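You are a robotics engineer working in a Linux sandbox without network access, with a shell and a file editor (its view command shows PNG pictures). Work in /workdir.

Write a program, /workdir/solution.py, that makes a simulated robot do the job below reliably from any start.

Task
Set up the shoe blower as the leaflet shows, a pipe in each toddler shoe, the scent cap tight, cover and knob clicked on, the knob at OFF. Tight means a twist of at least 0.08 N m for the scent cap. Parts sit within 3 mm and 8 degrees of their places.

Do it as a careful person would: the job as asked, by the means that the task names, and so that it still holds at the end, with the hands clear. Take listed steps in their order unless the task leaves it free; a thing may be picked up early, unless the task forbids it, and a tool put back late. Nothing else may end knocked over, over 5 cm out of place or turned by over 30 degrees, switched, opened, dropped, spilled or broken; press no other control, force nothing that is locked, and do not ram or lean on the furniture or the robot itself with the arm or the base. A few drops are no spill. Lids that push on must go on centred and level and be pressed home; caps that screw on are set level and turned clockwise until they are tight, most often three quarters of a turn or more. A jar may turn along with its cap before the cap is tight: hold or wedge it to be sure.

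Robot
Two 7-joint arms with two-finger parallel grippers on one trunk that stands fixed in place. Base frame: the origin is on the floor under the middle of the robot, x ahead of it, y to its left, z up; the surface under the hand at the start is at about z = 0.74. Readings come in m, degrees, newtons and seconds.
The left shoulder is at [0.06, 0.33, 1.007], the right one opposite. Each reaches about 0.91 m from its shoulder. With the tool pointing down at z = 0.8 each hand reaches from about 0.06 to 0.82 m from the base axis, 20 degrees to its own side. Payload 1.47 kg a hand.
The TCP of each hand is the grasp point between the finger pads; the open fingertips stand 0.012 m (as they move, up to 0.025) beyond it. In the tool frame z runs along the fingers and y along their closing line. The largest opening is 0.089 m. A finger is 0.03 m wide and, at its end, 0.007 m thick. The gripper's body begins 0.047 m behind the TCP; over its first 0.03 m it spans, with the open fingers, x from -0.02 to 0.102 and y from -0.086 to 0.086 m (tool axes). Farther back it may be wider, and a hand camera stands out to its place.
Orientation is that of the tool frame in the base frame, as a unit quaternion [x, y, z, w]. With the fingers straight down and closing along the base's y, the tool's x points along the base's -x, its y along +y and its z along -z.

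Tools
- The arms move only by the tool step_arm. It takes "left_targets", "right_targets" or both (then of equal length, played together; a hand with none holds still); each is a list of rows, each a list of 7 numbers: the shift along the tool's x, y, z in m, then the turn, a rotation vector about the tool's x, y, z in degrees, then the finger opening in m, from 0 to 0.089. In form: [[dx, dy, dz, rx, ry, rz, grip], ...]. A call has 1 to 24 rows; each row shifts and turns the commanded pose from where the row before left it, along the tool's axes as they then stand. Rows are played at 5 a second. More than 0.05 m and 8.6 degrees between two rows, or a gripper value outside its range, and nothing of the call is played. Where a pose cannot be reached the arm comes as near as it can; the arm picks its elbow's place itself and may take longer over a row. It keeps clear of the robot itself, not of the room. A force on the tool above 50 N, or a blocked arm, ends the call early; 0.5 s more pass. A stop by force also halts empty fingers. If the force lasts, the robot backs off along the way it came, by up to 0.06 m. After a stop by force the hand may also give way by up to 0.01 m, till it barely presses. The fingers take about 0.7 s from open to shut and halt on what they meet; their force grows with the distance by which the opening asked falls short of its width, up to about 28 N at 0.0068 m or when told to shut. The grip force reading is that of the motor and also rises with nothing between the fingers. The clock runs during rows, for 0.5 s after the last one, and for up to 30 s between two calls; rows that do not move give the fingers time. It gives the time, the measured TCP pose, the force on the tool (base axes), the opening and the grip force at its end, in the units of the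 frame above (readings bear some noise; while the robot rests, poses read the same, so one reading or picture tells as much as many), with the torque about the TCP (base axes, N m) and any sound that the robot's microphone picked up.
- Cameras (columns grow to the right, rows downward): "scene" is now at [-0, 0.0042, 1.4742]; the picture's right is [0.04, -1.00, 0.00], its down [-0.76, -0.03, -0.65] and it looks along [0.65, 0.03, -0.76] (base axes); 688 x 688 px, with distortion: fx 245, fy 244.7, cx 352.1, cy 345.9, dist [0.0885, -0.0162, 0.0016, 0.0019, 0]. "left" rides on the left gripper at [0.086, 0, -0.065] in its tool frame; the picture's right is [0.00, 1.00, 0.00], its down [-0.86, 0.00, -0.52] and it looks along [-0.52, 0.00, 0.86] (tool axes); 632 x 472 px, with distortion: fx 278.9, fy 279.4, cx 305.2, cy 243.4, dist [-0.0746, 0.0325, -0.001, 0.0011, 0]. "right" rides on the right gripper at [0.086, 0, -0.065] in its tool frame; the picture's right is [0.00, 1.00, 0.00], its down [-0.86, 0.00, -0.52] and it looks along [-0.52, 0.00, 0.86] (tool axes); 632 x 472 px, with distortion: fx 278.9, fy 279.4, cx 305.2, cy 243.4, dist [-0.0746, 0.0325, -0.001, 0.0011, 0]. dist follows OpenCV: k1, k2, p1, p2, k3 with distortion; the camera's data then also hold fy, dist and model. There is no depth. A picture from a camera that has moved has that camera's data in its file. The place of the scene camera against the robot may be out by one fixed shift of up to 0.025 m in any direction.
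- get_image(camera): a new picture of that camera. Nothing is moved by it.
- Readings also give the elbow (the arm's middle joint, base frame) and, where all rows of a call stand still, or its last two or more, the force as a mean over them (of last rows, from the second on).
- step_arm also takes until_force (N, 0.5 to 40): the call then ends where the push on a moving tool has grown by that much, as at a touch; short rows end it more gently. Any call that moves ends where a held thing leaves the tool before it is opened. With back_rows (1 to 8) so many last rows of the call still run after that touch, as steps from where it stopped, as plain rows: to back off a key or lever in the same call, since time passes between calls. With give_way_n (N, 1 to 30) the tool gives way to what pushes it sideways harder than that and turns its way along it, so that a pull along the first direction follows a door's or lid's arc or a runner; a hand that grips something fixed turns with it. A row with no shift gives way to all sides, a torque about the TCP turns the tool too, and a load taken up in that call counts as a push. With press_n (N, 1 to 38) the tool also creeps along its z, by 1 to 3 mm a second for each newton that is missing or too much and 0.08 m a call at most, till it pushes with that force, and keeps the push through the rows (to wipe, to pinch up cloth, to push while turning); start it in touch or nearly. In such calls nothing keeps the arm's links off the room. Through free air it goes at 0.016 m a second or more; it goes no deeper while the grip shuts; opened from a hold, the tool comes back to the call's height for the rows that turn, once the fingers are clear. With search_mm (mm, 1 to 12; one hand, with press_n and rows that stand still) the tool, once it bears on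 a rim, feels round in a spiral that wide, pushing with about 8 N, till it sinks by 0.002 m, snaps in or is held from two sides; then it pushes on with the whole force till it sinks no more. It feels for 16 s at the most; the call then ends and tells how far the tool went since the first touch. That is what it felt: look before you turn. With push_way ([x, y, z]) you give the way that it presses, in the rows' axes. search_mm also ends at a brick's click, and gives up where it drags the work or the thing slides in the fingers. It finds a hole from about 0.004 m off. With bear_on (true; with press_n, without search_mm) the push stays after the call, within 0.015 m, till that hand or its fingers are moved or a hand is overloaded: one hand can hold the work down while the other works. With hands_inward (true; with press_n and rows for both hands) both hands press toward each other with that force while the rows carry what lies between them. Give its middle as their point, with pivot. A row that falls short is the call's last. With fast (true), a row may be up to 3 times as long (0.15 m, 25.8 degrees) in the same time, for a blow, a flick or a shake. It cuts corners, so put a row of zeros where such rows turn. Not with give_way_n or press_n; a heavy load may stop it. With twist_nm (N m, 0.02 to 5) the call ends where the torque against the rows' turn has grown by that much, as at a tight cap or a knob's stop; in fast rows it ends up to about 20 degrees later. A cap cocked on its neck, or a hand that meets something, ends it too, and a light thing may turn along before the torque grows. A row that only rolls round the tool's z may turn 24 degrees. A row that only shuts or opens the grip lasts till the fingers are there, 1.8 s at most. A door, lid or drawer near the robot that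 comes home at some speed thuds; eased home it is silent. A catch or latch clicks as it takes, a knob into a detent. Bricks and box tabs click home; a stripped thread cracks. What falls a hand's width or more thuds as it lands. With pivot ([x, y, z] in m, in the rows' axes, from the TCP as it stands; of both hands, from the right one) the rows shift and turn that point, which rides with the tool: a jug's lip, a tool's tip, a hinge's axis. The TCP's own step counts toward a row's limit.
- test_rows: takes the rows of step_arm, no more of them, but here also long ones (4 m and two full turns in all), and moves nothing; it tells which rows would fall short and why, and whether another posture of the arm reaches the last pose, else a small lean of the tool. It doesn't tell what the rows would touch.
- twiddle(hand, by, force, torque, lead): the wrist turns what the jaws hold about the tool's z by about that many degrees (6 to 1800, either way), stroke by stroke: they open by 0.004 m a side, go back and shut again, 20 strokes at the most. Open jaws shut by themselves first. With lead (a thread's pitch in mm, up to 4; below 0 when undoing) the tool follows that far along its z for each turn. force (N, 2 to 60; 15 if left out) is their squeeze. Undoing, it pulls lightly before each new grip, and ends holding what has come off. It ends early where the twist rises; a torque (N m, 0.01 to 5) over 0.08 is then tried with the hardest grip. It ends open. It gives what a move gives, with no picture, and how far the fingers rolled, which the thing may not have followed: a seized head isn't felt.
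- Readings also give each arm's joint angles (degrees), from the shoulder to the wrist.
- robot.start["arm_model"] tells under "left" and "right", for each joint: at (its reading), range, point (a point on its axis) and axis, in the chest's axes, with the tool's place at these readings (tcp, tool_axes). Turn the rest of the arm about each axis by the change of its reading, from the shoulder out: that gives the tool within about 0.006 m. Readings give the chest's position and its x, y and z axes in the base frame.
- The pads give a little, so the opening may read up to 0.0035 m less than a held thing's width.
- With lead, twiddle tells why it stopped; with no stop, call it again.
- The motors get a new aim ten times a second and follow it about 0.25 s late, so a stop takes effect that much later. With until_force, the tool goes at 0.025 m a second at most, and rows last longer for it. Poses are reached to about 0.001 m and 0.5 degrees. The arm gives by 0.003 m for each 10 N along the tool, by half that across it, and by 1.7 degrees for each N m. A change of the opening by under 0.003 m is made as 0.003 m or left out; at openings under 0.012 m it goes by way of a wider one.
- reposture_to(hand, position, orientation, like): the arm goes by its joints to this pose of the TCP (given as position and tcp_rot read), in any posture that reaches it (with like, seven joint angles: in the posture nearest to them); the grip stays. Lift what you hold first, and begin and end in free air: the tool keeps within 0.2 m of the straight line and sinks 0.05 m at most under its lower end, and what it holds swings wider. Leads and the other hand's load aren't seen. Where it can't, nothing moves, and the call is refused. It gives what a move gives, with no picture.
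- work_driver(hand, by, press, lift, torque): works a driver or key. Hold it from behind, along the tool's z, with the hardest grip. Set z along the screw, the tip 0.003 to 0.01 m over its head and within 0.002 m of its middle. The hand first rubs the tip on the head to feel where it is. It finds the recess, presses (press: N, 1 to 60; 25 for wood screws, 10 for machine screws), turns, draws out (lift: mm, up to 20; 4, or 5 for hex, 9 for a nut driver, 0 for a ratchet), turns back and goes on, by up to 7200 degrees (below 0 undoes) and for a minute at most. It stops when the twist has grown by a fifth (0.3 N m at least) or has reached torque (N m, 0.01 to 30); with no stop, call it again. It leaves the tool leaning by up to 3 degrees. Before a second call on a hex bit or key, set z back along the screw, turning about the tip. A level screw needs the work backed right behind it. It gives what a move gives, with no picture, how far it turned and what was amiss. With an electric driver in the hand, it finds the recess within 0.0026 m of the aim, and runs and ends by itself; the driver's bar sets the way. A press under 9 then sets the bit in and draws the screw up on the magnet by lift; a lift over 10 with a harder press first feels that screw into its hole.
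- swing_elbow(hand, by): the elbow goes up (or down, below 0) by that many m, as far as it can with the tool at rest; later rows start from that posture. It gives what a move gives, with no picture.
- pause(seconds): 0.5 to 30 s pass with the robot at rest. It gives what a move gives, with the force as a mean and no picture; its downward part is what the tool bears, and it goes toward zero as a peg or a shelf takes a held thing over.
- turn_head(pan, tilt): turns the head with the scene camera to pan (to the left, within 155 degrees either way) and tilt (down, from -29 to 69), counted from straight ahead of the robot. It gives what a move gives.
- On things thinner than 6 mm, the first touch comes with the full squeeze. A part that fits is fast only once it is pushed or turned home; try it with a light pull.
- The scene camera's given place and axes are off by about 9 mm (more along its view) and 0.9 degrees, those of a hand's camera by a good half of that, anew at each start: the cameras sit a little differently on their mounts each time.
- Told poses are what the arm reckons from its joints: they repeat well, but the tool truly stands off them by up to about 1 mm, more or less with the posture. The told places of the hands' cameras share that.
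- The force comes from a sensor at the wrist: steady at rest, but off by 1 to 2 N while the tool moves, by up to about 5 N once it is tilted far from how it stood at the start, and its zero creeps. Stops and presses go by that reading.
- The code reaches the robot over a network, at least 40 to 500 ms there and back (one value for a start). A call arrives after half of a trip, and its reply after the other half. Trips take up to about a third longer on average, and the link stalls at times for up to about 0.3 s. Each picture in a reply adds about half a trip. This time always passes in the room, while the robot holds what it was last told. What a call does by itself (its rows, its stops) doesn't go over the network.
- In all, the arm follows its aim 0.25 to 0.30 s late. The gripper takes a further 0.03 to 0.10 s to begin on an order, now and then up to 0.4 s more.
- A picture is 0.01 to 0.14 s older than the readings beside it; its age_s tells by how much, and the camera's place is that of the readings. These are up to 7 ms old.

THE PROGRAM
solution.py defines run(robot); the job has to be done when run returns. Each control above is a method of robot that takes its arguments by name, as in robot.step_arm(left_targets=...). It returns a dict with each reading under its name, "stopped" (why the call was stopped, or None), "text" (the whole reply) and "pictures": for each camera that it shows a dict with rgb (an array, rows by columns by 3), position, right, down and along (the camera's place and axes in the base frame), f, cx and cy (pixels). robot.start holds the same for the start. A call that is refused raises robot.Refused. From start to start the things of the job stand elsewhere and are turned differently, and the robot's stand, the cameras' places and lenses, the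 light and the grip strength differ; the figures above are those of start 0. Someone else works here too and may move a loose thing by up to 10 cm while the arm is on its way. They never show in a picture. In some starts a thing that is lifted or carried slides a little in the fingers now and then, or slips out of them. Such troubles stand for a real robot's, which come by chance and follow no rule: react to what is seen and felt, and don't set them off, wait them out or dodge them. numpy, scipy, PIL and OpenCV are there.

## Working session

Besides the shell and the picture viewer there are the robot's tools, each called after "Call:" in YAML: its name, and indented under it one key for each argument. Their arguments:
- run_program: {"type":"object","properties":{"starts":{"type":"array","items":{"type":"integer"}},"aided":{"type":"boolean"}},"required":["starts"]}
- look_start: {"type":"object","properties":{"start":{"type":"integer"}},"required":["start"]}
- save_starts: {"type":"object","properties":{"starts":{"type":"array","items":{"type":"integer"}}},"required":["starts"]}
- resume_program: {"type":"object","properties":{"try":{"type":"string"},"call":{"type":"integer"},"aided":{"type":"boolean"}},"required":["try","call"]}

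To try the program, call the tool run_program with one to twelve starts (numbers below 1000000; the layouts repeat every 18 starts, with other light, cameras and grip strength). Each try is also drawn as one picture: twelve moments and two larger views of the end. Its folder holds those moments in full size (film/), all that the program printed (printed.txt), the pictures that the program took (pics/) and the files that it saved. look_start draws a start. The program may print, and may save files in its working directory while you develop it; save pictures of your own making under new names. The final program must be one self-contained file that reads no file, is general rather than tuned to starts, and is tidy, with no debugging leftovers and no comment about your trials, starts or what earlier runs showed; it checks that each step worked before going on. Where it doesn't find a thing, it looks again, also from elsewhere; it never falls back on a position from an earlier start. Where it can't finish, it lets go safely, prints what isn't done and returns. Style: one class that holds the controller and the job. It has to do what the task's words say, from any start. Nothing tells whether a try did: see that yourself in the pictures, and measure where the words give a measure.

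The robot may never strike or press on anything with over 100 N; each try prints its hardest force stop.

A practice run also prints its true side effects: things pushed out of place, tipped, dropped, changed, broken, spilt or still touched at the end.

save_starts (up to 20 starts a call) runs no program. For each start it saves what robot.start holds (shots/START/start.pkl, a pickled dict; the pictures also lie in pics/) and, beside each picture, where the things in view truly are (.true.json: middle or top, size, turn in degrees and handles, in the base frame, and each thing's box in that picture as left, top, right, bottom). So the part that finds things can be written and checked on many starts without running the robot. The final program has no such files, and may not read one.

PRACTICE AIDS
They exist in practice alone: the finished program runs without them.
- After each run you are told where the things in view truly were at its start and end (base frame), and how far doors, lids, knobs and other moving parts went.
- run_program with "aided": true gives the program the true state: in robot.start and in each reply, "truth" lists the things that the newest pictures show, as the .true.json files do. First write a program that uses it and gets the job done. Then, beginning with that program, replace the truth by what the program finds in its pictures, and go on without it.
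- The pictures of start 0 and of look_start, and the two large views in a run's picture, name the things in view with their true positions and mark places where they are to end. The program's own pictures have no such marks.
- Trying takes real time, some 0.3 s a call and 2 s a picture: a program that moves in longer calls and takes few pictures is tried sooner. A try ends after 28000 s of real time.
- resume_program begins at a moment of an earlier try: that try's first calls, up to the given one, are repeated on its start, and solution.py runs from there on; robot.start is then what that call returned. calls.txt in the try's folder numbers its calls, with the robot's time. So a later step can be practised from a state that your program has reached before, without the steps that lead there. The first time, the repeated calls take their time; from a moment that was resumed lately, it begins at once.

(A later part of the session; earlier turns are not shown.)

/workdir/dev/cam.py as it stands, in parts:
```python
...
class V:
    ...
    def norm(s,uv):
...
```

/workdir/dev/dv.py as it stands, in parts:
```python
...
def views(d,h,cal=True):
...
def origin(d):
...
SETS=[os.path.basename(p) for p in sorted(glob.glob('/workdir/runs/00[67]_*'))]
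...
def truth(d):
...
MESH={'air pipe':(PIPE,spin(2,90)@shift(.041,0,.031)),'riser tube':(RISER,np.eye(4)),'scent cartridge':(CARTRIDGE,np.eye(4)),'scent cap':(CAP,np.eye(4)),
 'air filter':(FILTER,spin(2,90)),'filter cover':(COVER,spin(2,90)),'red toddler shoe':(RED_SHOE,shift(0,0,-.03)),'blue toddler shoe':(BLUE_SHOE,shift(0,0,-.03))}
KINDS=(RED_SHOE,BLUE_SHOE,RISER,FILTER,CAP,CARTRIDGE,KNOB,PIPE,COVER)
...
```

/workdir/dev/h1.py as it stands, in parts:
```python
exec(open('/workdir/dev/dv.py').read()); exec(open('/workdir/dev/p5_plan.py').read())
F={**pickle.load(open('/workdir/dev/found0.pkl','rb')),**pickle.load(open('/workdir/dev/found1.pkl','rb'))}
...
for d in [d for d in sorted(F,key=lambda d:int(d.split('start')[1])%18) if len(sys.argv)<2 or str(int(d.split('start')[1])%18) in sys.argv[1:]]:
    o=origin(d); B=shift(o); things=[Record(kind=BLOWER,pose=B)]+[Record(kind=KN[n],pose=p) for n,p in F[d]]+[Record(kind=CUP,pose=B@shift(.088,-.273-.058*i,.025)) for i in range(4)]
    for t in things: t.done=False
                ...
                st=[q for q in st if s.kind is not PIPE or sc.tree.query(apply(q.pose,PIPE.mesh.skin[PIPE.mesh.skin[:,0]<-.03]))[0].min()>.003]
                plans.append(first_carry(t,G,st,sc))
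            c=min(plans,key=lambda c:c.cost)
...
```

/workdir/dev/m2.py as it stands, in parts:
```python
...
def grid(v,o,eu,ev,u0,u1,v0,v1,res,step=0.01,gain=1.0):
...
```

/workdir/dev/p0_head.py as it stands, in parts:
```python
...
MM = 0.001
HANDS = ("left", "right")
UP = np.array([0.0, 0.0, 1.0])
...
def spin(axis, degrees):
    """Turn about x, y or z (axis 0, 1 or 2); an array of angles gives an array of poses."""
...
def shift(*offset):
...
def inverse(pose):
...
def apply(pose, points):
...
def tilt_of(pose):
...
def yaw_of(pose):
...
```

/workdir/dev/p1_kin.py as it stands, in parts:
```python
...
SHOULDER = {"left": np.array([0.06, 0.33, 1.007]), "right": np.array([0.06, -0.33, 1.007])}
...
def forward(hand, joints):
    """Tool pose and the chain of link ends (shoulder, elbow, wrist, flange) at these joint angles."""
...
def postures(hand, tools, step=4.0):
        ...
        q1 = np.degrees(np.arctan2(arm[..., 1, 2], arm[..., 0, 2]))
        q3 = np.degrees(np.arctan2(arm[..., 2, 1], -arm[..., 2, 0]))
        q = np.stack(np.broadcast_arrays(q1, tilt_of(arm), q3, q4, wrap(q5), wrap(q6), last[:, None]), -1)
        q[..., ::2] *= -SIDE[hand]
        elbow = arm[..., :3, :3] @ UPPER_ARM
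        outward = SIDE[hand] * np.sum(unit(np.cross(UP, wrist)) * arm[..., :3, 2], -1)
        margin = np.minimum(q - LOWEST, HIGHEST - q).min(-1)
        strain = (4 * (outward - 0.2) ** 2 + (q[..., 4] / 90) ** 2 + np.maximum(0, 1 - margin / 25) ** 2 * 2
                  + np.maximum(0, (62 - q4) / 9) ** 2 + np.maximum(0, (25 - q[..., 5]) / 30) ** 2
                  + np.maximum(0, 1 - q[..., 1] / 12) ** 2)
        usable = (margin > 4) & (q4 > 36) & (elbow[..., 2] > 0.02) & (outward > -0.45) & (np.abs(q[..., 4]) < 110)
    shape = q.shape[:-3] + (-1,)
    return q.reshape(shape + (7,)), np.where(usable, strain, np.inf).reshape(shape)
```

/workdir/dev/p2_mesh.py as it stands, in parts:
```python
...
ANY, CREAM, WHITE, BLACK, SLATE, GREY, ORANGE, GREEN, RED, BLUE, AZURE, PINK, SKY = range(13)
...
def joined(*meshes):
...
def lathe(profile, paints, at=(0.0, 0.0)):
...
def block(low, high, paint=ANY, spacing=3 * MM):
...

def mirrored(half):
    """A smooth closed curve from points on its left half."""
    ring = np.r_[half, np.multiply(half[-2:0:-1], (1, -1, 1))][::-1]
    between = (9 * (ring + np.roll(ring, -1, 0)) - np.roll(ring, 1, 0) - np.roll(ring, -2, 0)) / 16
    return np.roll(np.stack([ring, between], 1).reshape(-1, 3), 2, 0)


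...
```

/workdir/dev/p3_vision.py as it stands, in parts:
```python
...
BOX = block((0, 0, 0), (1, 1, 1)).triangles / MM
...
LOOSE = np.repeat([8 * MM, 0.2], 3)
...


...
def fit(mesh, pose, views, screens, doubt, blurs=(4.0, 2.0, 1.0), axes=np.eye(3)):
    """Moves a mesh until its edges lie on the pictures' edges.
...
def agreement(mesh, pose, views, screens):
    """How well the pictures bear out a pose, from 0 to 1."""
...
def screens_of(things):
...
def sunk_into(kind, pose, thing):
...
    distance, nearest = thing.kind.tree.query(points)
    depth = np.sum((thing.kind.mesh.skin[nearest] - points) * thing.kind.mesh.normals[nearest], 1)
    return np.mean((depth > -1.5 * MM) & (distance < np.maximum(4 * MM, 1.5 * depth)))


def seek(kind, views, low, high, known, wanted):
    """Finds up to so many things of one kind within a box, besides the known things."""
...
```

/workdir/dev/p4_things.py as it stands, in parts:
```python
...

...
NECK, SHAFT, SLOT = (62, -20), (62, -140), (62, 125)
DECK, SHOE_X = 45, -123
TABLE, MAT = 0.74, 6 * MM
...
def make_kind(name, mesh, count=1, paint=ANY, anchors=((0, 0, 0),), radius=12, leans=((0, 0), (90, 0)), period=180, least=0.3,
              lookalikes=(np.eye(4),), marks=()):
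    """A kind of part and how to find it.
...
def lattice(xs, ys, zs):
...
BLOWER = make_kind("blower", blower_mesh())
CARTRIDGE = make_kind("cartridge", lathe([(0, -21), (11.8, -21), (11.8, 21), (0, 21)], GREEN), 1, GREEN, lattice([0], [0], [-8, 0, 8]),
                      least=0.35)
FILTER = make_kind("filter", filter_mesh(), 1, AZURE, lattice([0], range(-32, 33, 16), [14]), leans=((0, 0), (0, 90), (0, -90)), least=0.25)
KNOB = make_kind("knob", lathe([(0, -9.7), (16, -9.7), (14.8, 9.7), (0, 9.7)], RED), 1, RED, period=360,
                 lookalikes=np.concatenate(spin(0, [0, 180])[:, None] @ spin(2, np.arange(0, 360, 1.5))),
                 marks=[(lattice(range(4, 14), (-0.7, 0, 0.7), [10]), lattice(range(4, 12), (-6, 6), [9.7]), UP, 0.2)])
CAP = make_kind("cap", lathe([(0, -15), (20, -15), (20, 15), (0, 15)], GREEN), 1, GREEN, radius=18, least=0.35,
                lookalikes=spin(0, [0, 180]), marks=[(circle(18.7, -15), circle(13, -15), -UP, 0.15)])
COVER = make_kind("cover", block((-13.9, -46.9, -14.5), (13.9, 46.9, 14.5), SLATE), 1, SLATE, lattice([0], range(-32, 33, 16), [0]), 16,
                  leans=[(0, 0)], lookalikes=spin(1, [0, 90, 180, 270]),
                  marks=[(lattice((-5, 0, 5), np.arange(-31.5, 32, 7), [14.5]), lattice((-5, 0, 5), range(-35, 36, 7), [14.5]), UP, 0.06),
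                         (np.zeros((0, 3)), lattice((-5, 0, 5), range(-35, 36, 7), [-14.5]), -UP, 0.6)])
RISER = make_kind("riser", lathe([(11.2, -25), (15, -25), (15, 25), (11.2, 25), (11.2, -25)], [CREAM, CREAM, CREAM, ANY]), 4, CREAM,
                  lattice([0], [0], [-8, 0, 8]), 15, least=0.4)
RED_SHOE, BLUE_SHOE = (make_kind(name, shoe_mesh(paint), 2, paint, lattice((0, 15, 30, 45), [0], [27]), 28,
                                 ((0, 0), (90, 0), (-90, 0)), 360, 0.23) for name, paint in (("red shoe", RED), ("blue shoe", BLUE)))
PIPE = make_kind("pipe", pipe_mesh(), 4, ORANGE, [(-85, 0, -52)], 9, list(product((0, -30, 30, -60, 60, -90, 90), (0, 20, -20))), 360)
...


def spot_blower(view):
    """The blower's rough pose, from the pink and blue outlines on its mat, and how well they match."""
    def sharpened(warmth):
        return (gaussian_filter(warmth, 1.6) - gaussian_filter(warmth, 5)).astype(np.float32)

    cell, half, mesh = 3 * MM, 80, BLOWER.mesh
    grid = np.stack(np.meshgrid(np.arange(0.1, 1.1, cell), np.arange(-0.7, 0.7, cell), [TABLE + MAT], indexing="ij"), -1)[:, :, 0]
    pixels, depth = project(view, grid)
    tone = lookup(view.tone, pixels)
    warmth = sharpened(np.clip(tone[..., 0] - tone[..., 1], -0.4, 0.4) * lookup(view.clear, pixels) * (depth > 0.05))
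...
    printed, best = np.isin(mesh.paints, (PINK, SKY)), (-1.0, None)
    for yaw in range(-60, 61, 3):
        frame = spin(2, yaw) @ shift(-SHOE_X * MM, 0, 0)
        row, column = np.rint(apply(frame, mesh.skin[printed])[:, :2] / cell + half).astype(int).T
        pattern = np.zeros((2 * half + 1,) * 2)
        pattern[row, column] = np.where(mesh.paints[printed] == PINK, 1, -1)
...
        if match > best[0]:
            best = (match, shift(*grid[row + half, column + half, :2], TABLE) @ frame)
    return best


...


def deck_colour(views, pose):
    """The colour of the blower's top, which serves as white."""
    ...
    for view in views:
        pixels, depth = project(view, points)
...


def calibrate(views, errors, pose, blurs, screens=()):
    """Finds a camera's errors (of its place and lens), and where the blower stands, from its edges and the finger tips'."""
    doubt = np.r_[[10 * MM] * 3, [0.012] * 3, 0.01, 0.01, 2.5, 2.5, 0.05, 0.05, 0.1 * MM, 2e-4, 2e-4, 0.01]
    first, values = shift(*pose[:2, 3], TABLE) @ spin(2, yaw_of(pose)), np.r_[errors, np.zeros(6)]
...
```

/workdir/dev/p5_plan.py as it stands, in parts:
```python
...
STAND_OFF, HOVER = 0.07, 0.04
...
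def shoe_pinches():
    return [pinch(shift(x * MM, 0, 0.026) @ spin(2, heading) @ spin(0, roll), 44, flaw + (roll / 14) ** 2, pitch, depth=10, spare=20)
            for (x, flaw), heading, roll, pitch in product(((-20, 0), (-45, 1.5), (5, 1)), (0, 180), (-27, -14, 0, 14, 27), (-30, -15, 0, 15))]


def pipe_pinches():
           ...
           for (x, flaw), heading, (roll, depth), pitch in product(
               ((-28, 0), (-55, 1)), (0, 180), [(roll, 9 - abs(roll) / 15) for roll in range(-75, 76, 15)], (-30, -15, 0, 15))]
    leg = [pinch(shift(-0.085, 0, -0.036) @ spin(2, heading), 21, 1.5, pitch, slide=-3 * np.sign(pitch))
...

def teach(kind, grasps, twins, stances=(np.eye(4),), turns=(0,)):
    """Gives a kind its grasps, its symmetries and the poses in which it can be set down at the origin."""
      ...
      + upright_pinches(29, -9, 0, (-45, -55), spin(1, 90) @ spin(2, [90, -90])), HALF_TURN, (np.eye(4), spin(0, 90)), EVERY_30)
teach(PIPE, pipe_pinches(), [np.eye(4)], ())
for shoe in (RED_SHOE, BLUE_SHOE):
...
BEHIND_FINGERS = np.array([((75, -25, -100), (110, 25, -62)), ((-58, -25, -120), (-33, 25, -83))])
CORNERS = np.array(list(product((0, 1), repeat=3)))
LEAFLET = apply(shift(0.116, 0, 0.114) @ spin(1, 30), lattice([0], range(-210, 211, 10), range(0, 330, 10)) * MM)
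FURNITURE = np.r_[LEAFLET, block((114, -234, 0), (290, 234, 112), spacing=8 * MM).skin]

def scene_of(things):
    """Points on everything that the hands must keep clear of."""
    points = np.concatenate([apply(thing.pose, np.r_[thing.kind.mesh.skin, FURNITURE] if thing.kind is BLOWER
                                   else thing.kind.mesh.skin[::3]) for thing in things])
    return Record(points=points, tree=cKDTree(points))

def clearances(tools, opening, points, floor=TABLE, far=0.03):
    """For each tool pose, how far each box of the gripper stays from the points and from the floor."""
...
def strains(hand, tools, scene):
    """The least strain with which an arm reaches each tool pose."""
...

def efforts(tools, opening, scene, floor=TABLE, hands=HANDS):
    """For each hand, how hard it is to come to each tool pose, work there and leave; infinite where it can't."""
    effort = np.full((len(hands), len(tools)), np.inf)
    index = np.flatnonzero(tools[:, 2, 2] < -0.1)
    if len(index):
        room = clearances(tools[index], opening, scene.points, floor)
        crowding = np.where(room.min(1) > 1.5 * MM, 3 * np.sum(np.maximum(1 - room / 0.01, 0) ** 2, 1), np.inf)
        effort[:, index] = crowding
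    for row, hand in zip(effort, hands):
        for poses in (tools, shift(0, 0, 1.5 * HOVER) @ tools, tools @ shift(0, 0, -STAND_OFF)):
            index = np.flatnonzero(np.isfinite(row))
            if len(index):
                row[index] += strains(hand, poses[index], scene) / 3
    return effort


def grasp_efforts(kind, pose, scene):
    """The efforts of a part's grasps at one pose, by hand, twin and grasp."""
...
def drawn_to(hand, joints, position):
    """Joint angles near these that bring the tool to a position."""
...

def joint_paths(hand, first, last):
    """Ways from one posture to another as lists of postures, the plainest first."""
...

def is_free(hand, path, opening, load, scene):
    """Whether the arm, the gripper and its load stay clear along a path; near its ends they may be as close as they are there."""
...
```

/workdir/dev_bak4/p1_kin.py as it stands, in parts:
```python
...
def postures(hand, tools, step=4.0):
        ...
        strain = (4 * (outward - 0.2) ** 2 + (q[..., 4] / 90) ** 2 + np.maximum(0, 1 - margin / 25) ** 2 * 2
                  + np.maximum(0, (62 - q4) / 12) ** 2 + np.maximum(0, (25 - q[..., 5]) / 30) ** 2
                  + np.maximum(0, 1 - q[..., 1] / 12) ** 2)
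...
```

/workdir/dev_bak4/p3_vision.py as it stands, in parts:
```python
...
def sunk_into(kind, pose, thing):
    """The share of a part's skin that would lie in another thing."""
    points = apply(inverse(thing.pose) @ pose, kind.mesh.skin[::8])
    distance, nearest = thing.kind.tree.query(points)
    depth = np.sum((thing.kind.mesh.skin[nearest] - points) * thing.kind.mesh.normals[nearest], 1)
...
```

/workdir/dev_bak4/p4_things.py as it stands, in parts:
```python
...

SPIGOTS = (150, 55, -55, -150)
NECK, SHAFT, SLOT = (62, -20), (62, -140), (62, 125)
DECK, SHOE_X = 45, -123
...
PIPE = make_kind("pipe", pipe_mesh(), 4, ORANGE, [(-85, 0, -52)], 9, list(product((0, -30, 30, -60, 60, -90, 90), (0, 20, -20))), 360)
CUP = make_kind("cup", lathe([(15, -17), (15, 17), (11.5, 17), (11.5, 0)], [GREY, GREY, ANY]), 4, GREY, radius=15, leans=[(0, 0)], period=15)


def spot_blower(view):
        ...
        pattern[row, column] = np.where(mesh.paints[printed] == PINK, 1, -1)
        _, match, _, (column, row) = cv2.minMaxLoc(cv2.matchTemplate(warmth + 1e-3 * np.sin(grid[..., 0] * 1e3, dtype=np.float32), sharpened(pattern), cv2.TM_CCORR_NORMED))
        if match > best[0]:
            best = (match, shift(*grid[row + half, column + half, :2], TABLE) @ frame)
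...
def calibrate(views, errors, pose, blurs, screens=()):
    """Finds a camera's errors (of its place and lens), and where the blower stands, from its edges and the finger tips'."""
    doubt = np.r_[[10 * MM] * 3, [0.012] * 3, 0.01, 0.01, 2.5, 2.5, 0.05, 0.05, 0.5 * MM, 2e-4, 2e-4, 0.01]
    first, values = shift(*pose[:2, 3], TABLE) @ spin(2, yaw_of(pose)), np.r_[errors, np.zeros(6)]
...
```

```bash
cd /workdir && cp -r dev dev_bak4 2>/dev/null; python3 - <<'EOF'
import re
def sub(f,a,b):
    s=open(f).read(); assert s.count(a)==1,(f,a,s.count(a)); open(f,'w').write(s.replace(a,b))
sub('dev/p1_kin.py','(62 - q4) / 12','(62 - q4) / 9')
sub('dev/p2_mesh.py','paint)\n\n\n\ndef mirrored','paint)\n\n\ndef mirrored')
# resting on something is not being sunk into it
sub('dev/p3_vision.py','''    """The share of a part's skin that would lie in another thing."""
    points = apply(inverse(thing.pose) @ pose, kind.mesh.skin[::8])
''','''    """The share of a part's top and sides that would lie in another thing."""
    points = apply(inverse(thing.pose) @ pose, kind.mesh.skin[kind.mesh.normals @ pose[2, :3] > -0.5][::6])
''')
sub('dev/p4_things.py','''CUP = make_kind("cup", lathe([(15, -17), (15, 17), (11.5, 17), (11.5, 0)], [GREY, GREY, ANY]), 4, GREY, radius=15, leans=[(0, 0)], period=15)
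''','''TRAY = make_kind("tray", joined(block((-299.3, -199.7, 0), (29.2, 29, 8), ANY, 5 * MM),
                                *[lathe([(15, 8), (15, 45), (11.5, 45), (11.5, 8)], [GREY, GREY, ANY], (0, y)) for y in CUPS]))
PARTS = (RED_SHOE, BLUE_SHOE, RISER, FILTER, CAP, CARTRIDGE, KNOB, PIPE, COVER)
''')
sub('dev/p4_things.py','SPIGOTS = (150, 55, -55, -150)\n','SPIGOTS, CUPS = (150, 55, -55, -150), (0, -58, -116, -174)\n')
sub('dev/p4_things.py','''        _, match, _, (column, row) = cv2.minMaxLoc(cv2.matchTemplate(warmth + 1e-3 * np.sin(grid[..., 0] * 1e3, dtype=np.float32), sharpened(pattern), cv2.TM_CCORR_NORMED))
''','''        pattern = sharpened(pattern)
        matches = cv2.matchTemplate(warmth, pattern / np.linalg.norm(pattern), cv2.TM_CCORR) / np.sqrt(energy + 0.013)
        _, match, _, (column, row) = cv2.minMaxLoc(matches)
''')
sub('dev/p4_things.py','''    printed, best =''','''    energy = cv2.matchTemplate(warmth ** 2, np.ones((2 * half + 1,) * 2, np.float32), cv2.TM_CCORR)
    printed, best =''')
sub('dev/p4_things.py','0.05, 0.05, 0.5 * MM, 2e-4','0.05, 0.05, 0.1 * MM, 2e-4')
sub('dev/p4_things.py','''def deck_colour(''','''def spot_tray(views, things):
    """The tray, from the pipes that still stand in its cups; a list of one or none."""
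    screens, tries = screens_of(things), []
    standing = [thing.pose for thing in things if thing.kind is PIPE and tilt_of(thing.pose) < 5]
    for pipe, y in product(standing[:2], CUPS):
        pose = shift(*pipe[:2, 3], TABLE) @ spin(2, yaw_of(pipe)) @ shift(0, -y * MM, 0)
        pose = fit(TRAY.mesh, pose, views, screens, SLID, (6.0, 3.0, 1.5))
        tries.append(Record(kind=TRAY, pose=pose, score=agreement(TRAY.mesh, pose, views, screens)))
    return sorted((tray for tray in tries if tray.score > TRAY.least), key=lambda tray: -tray.score)[:1]


def deck_colour(''')
sub('dev/p3_vision.py','LOOSE = np.repeat([8 * MM, 0.2], 3)\n','''# Doubts in a pose: three shifts and three turns.
LOOSE = np.repeat([8 * MM, 0.2], 3)
SLID = np.array([12 * MM, 12 * MM, 0.6 * MM, 0.015, 0.015, 0.25])
''')
EOF
export OMP_NUM_THREADS=1
cat > dev/i2.py <<'EOF'
exec(open('/workdir/dev/dv.py').read())
NAME={k.name:n for n,(k,T) in MESH.items()}
def detect(d,kinds):
    V=views(d,'L')+views(d,'R'); o=origin(d); known=[Record(kind=BLOWER,pose=shift(o))]; T=truth(d); txt=''; t=time.time()
    for kind in kinds:
        lo,hi=((-.46,-.6,0),(.26,.56,.07))
        F=seek(kind,V,o+lo,o+hi,known,kind.count); known+=F; txt+='|%s'%kind.name[:3]+'!'*(kind.count-len(F))
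        for f in F:
            p=f.pose; txt+=' %d'%(f.score*100)
            if kind is KNOB: txt+=':t%d y%d'%(tilt_of(p),yaw_of(p)); continue
            c=apply(p,inverse(MESH[NAME[kind.name]][1])[None,:3,3])[0]
            k=min([k for k in T if k['name']==NAME[kind.name]],key=lambda k:np.linalg.norm(c-k['centre']))
            e=1000*np.linalg.norm(c-k['centre']); a=min(abs(tilt_of(p)-k['tilt']),abs(180-tilt_of(p)-k['tilt']) if kind.name in ('riser','cartridge','filter') else 999)
            if e>2.6 or a>3: txt+=':%.1f/%.0f'%(e,a)
    t1=time.time(); tr=spot_tray(V,known)
    print(d[9:],'%ds'%(t1-t),txt,'| tray',[('%.2f'%k.score,((k.pose[:3,3]-o)*1000).round()[:2].tolist(),round(yaw_of(k.pose),1).item()) for k in tr],'%ds'%(time.time()-t1),flush=True); return known[1:]
part=int(sys.argv[1])
for d in SETS[part::2]: detect(d,KINDS)
EOF
(python3 dev/i2.py 0 > /tmp/a0.txt 2>&1 & python3 dev/i2.py 1 > /tmp/a1.txt 2>&1; wait; cat /tmp/a0.txt /tmp/a1.txt); python3 dev/i1.py | head -4 | cut -c1-90
```

```text
1 32s |red 47 44|blu 40 33:2.7/2|ris 60 57 58 48|fil 37|cap 63|car 57|kno 48:t1 y24|pip 58 51 51 47|cov 74 | tray [('0.67', [89.0, -272.0], 0.0)] 2s
2 28s |red 50 45|blu 47 40|ris 66 66 65 63|fil 38|cap 63|car 57|kno 52:t1 y23|pip 56 55:2.7/2 55 54|cov 77 | tray [('0.72', [88.0, -272.0], 0.1)] 2s
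18 29s |red 44 42|blu 41 36|ris 64 63 63 62|fil 37|cap 63|car 57|kno 46:t1 y23|pip 51 51 51 45|cov 54 | tray [('0.63', [88.0, -273.0], 0.0)] 2s
23 29s |red 45 42|blu 42 37|ris 68 70 68 66|fil 38|cap 66|car 57|kno 51:t1 y23|pip 57 52 52 50|cov 63 | tray [('0.66', [88.0, -273.0], -0.0)] 2s
27 30s |red 47 46|blu 46 38:2.7/3|ris 64 62 62 60|fil 38|cap 61|car 57|kno 55:t1 y25|pip 60 59 55 55|cov! | tray [('0.70', [88.0, -273.0], -0.0)] 2s
31 30s |red 43 42|blu 39 37|ris 72 71 72 68|fil 41|cap 63|car 51|kno 52:t1 y24|pip 56 53 51 45|cov 78 | tray [('0.71', [87.0, -273.0], -0.0)] 2s
33 29s |red 41 38|blu 34 34:3.4/3|ris 67 68 65 61|fil 36|cap 59|car 57|kno 50:t2 y25|pip 54 44 42 52|cov 66 | tray [('0.67', [88.0, -272.0], 0.0)] 2s
11 34s |red 47 43|blu 40 37|ris 70 69 68 69|fil 38|cap 63|car 57|kno 54:t0 y24|pip! 63 54 56|cov 60 | tray [('0.70', [87.0, -274.0], -0.1)] 2s
7 32s |red 42 43|blu 37 38|ris 65 64 62 53|fil 38|cap 65|car 55|kno 49:t1 y25|pip! 54 54 48|cov 49 | tray [('0.62', [88.0, -273.0], -0.1)] 2s
21 30s |red 47 41|blu 41 34|ris 67 64 63 62|fil 41|cap 67|car 58|kno 52:t1 y26|pip 50 49 41 43|cov 70 | tray [('0.60', [87.0, -272.0], -0.0)] 1s
26 29s |red 44 42|blu 39 37:2.8/2|ris 69 71 70 70|fil 41|cap 53|car 57|kno 54:t1 y24|pip 56 51 51 51|cov 60 | tray [('0.64', [89.0, -272.0], 0.1)] 2s
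30 29s |red 49 45|blu 40:2.8/1 39:2.9/2|ris 70 70 68 64|fil 37|cap 56|car 57|kno 49:t2 y25|pip 55:2.7/1 51 47 43|cov 62 | tray [('0.59', [89.0, -271.0], 0.1)] 2s
32 29s |red 49 42|blu 41 38|ris 68 66 68 65|fil 42|cap 62|car 54|kno 54:t1 y154|pip 58 54 53 53|cov 78 | tray [('0.72', [87.0, -273.0], -0.0)] 2s
35 28s |red 44 42|blu 44 39:2.7/2|ris 67 68 68 64|fil 39|cap 64|car 53|kno 53:t1 y26|pip 56 54 54 50|cov 37:696.3/8 | tray [('0.68', [88.0, -274.0], -0.1)] 2s
 0 | s 0.65 [0. 6.] 0 | l 0.83 [0. 0.] 0 | r 0.78 [ 0. -6.] 0 [0.3834, 0.0793, 1.0933] [0.
 1 | s 0.69 [29.  0.] 0 | l 0.84 [-1. -3.] 0 | r 0.75 [  8. -15.] 0 [0.3801, 0.0934, 1.060
 2 | s 0.73 [26.  9.] 0 | l 0.73 [-7. -6.] 0 | r 0.74 [ 5. -6.] 0 [0.4549, 0.0853, 1.0478]
 3 | s 0.77 [23.  5.] 0 | l 0.80 [-1.  5.] 0 | r 0.73 [ 2. -1.] 0 [0.4218, 0.1909, 1.0792]
```

```bash
cd /workdir && python3 - <<'EOF'
def sub(f,a,b):
    s=open(f).read(); assert s.count(a)==1,(f,a,s.count(a)); open(f,'w').write(s.replace(a,b))
f='dev/p5_plan.py'
sub('dev/p4_things.py','leans=[(0, 0)], lookalikes=spin(1, [0, 90, 180, 270]),','leans=[(0, 0)], least=0.4, lookalikes=spin(1, [0, 90, 180, 270]),')
sub(f,'range(-75, 76, 15)','range(-90, 91, 15)')
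sub(f,"teach(PIPE, pipe_pinches(), [np.eye(4)], ())","teach(PIPE, pipe_pinches(), [np.eye(4)], spin(0, [90, -90]) @ shift(0.04, 0, 0.02), range(0, 360, 45))")
sub(f,"(-27, -14, 0, 14, 27), (-30, -15, 0, 15))]","(-38, -27, -14, 0, 14, 27, 38), (-45, -30, -15, 0, 15, 30))]")
sub(f,"FURNITURE = np.r_[LEAFLET, block((114, -234, 0), (290, 234, 112), spacing=8 * MM).skin]",
 "FURNITURE = np.r_[LEAFLET, block((114, -234, 0), (290, 234, 112), spacing=8 * MM).skin, lattice(range(-212, -28, 8), range(-212, 213, 8), [6]) * MM]")
sub(f,'''    """Points on everything that the hands must keep clear of."""
    points = np.concatenate([apply(thing.pose, np.r_[thing.kind.mesh.skin, FURNITURE] if thing.kind is BLOWER
                                   else thing.kind.mesh.skin[::3]) for thing in things])
''','''    """Points on everything that the hands must keep clear of; the finger tips may brush the mat and the tray."""
    points = np.concatenate([SHOULDER["left"][None] * UP] + [
        apply(thing.pose, np.r_[thing.kind.mesh.skin, FURNITURE] if thing.kind is BLOWER else thing.kind.mesh.skin[::3]) for thing in things])
    points[points[:, 2] < TABLE + 9 * MM, 2] -= 3 * MM
''')
s=open(f).read()
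a=s.index('def efforts('); b=s.index('def grasp_efforts(')
s=s[:a]+'''def efforts(tools, opening, scene, floor=TABLE, hands=HANDS):
    """For each hand, how hard it is to come to each tool pose, work there and leave; infinite where it can't."""
    effort = np.tile(np.where(tools[:, 2, 2] < -0.1, 0.0, np.inf), (len(hands), 1))
    for poses, weight in ((tools, 3.0), (shift(0, 0, 1.5 * HOVER) @ tools, 0.0), (tools @ shift(0, 0, -STAND_OFF), 0.0)):
        for row, hand in zip(effort, hands):
            index = np.flatnonzero(np.isfinite(row))
            row[index] += strains(hand, poses[index], scene) / 3 if len(index) else 0
        index = np.flatnonzero(np.isfinite(effort.min(0)))
        for some in np.array_split(index, len(index) // 40 + 1) if len(index) else ():
            room = clearances(poses[some], opening, scene.points, floor, 0.01)
            effort[:, some] += np.where(room.min(1) > 1.5 * MM, weight * np.sum((1 - room / 0.01) ** 2, 1), np.inf)
    return effort


'''+s[b:]
a=s.index('def joint_paths('); b=s.index('def is_free(')
s=s[:a]+'''def joint_path(hand, first, last, height, shares):
    """Postures from the first to the last, by way of some that hold the tool so much above the higher end."""
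    a, b = forward(hand, [first, last])[0][:, :3, 3]
    return [first, *[drawn_to(hand, first + share * (last - first), np.r_[a[:2] + share * (b - a)[:2], max(a[2], b[2]) + height])
                     for share in shares], last]


'''+s[b:]
s=s.replace('''CORNERS = np.array(list(product((0, 1), repeat=3)))
''','''CORNERS = np.array(list(product((0, 1), repeat=3)))
DETOURS = [(0.0, ()), *product((0.0, 0.04, 0.09, 0.16), ((0.5,), (0.15, 0.85), (0.0, 0.5, 1.0), (0.0, 0.25, 0.5, 0.75, 1.0)))]
''')
open(f,'w').write(s)
f='dev/h1.py'
sub(f,"[Record(kind=CUP,pose=B@shift(.088,-.273-.058*i,.025)) for i in range(4)]","[Record(kind=TRAY,pose=B@shift(.0873,-.273,0))]")
sub(f,"                plans.append(","                if s.kind is PIPE: st+=[Record(pose=shift(o[0]-.3,0,TABLE)@p) for p in s.kind.stances]\n                plans.append(")
EOF
export OMP_NUM_THREADS=1; (python3 dev/h1.py 14 3 0 7 2 > /tmp/h3.txt 2>&1 & python3 dev/h1.py 1 5 8 9 12 13 15 17 > /tmp/h0.txt 2>&1; wait; cat /tmp/h3.txt /tmp/h0.txt)
```

```text
== 0 [0.71 0.07 0.74]
   cover |L 8.5 w27 l39>-88 h88 q57 -> l40>-85 h87 q53
   pipe |R 11.1 w21 l34>-32 h138 q95 -> l54>-45 h-45 q102 |R 3.2 w21 l14>44 h-135 q88 -> l14>0 h-180 q89
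  16s
== 2 [0.66 0.07 0.74]
   pipe |R 13.7 w21 l28>-14 h-11 q111 -> l65>-45 h135 q110 |R 3.1 w21 l0>-135 h-135 q83 -> l0>180 h-180 q82
  19s
== 3 [0.66 0.17 0.74]
   cartr |L 10.1 w23 l32>-95 h-88 q112 -> l50>-165 h14 q92 |L 4.4 w23 l20>-165 h-165 q118 -> l20>-45 h-45 q89
   blue  |L 15.6 w44 l20>2 h119 q46 -> l30>149 h-96 q85 |L 3.1 w44 l0>-90 h-90 q126 -> l0>0 h0 q110
  17s
== 7 [0.66 0.12 0.74]
   cartr |L 10.0 w23 l31>-91 h-90 q108 -> l50>-165 h14 q92 |L 4.4 w23 l10>-165 h-165 q124 -> l10>0 h0 q71
   filte |L 7.2 w13 l29>-94 h-88 q57 -> l30>-90 h-90 q71
   pipe NONE
  16s
== 14 [0.66 0.07 0.74]
   cartr |L 10.0 w23 l27>-98 h-84 q95 -> l50>-165 h14 q92 |L 4.4 w23 l19>164 h-15 q110 -> l19>-45 h135 q80
   pipe |R 22.2 w21 l31>60 h-120 q46 -> l30>180 h0 q107 |R 10.4 w21 l35>-90 h-90 q96 -> l54>-45 h135 q111 |R 3.1 w21 l0>-135 h-135 q83 -> l0>180 h-180 q82
  21s
== 1 [0.66 0.07 0.74]
  11s
== 5 [0.66 0.12 0.74]
   filte |L 7.1 w13 l29>-92 h-88 q58 -> l30>-90 h-90 q71
  11s
== 8 [0.71 0.12 0.74]
   blue  |L 7.1 w44 l30>45 h-133 q57 -> l30>180 h0 q87 |L 3.1 w44 l0>180 h-180 q118 -> l0>180 h-180 q91
  17s
== 9 [0.66 0.07 0.74]
   cartr |L 10.2 w23 l19>-76 h-92 q95 -> l59>-165 h14 q82 |L 4.4 w23 l19>164 h-15 q110 -> l19>-45 h135 q80
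  12s
== 12 [0.66 0.07 0.74]
  12s
== 13 [0.66 0.12 0.74]
   filte |L 7.1 w13 l29>-93 h-88 q57 -> l30>-90 h-90 q71
   pipe |R 7.6 w21 l24>89 h-169 q64 -> l52>50 h157 q121
   pipe |R 15.5 w21 l13>170 h-156 q62 -> l75>-45 h135 q99 |R 3.1 w21 l0>-135 h-135 q75 -> l0>180 h-180 q75
  20s
== 15 [0.66 0.07 0.74]
   pipe |R 10.7 w21 l42>50 h-126 q96 -> l54>-45 h-45 q111 |R 3.1 w21 l0>-135 h-135 q83 -> l0>180 h-180 q82
  19s
== 17 [0.66 0.07 0.74]
  12s
```

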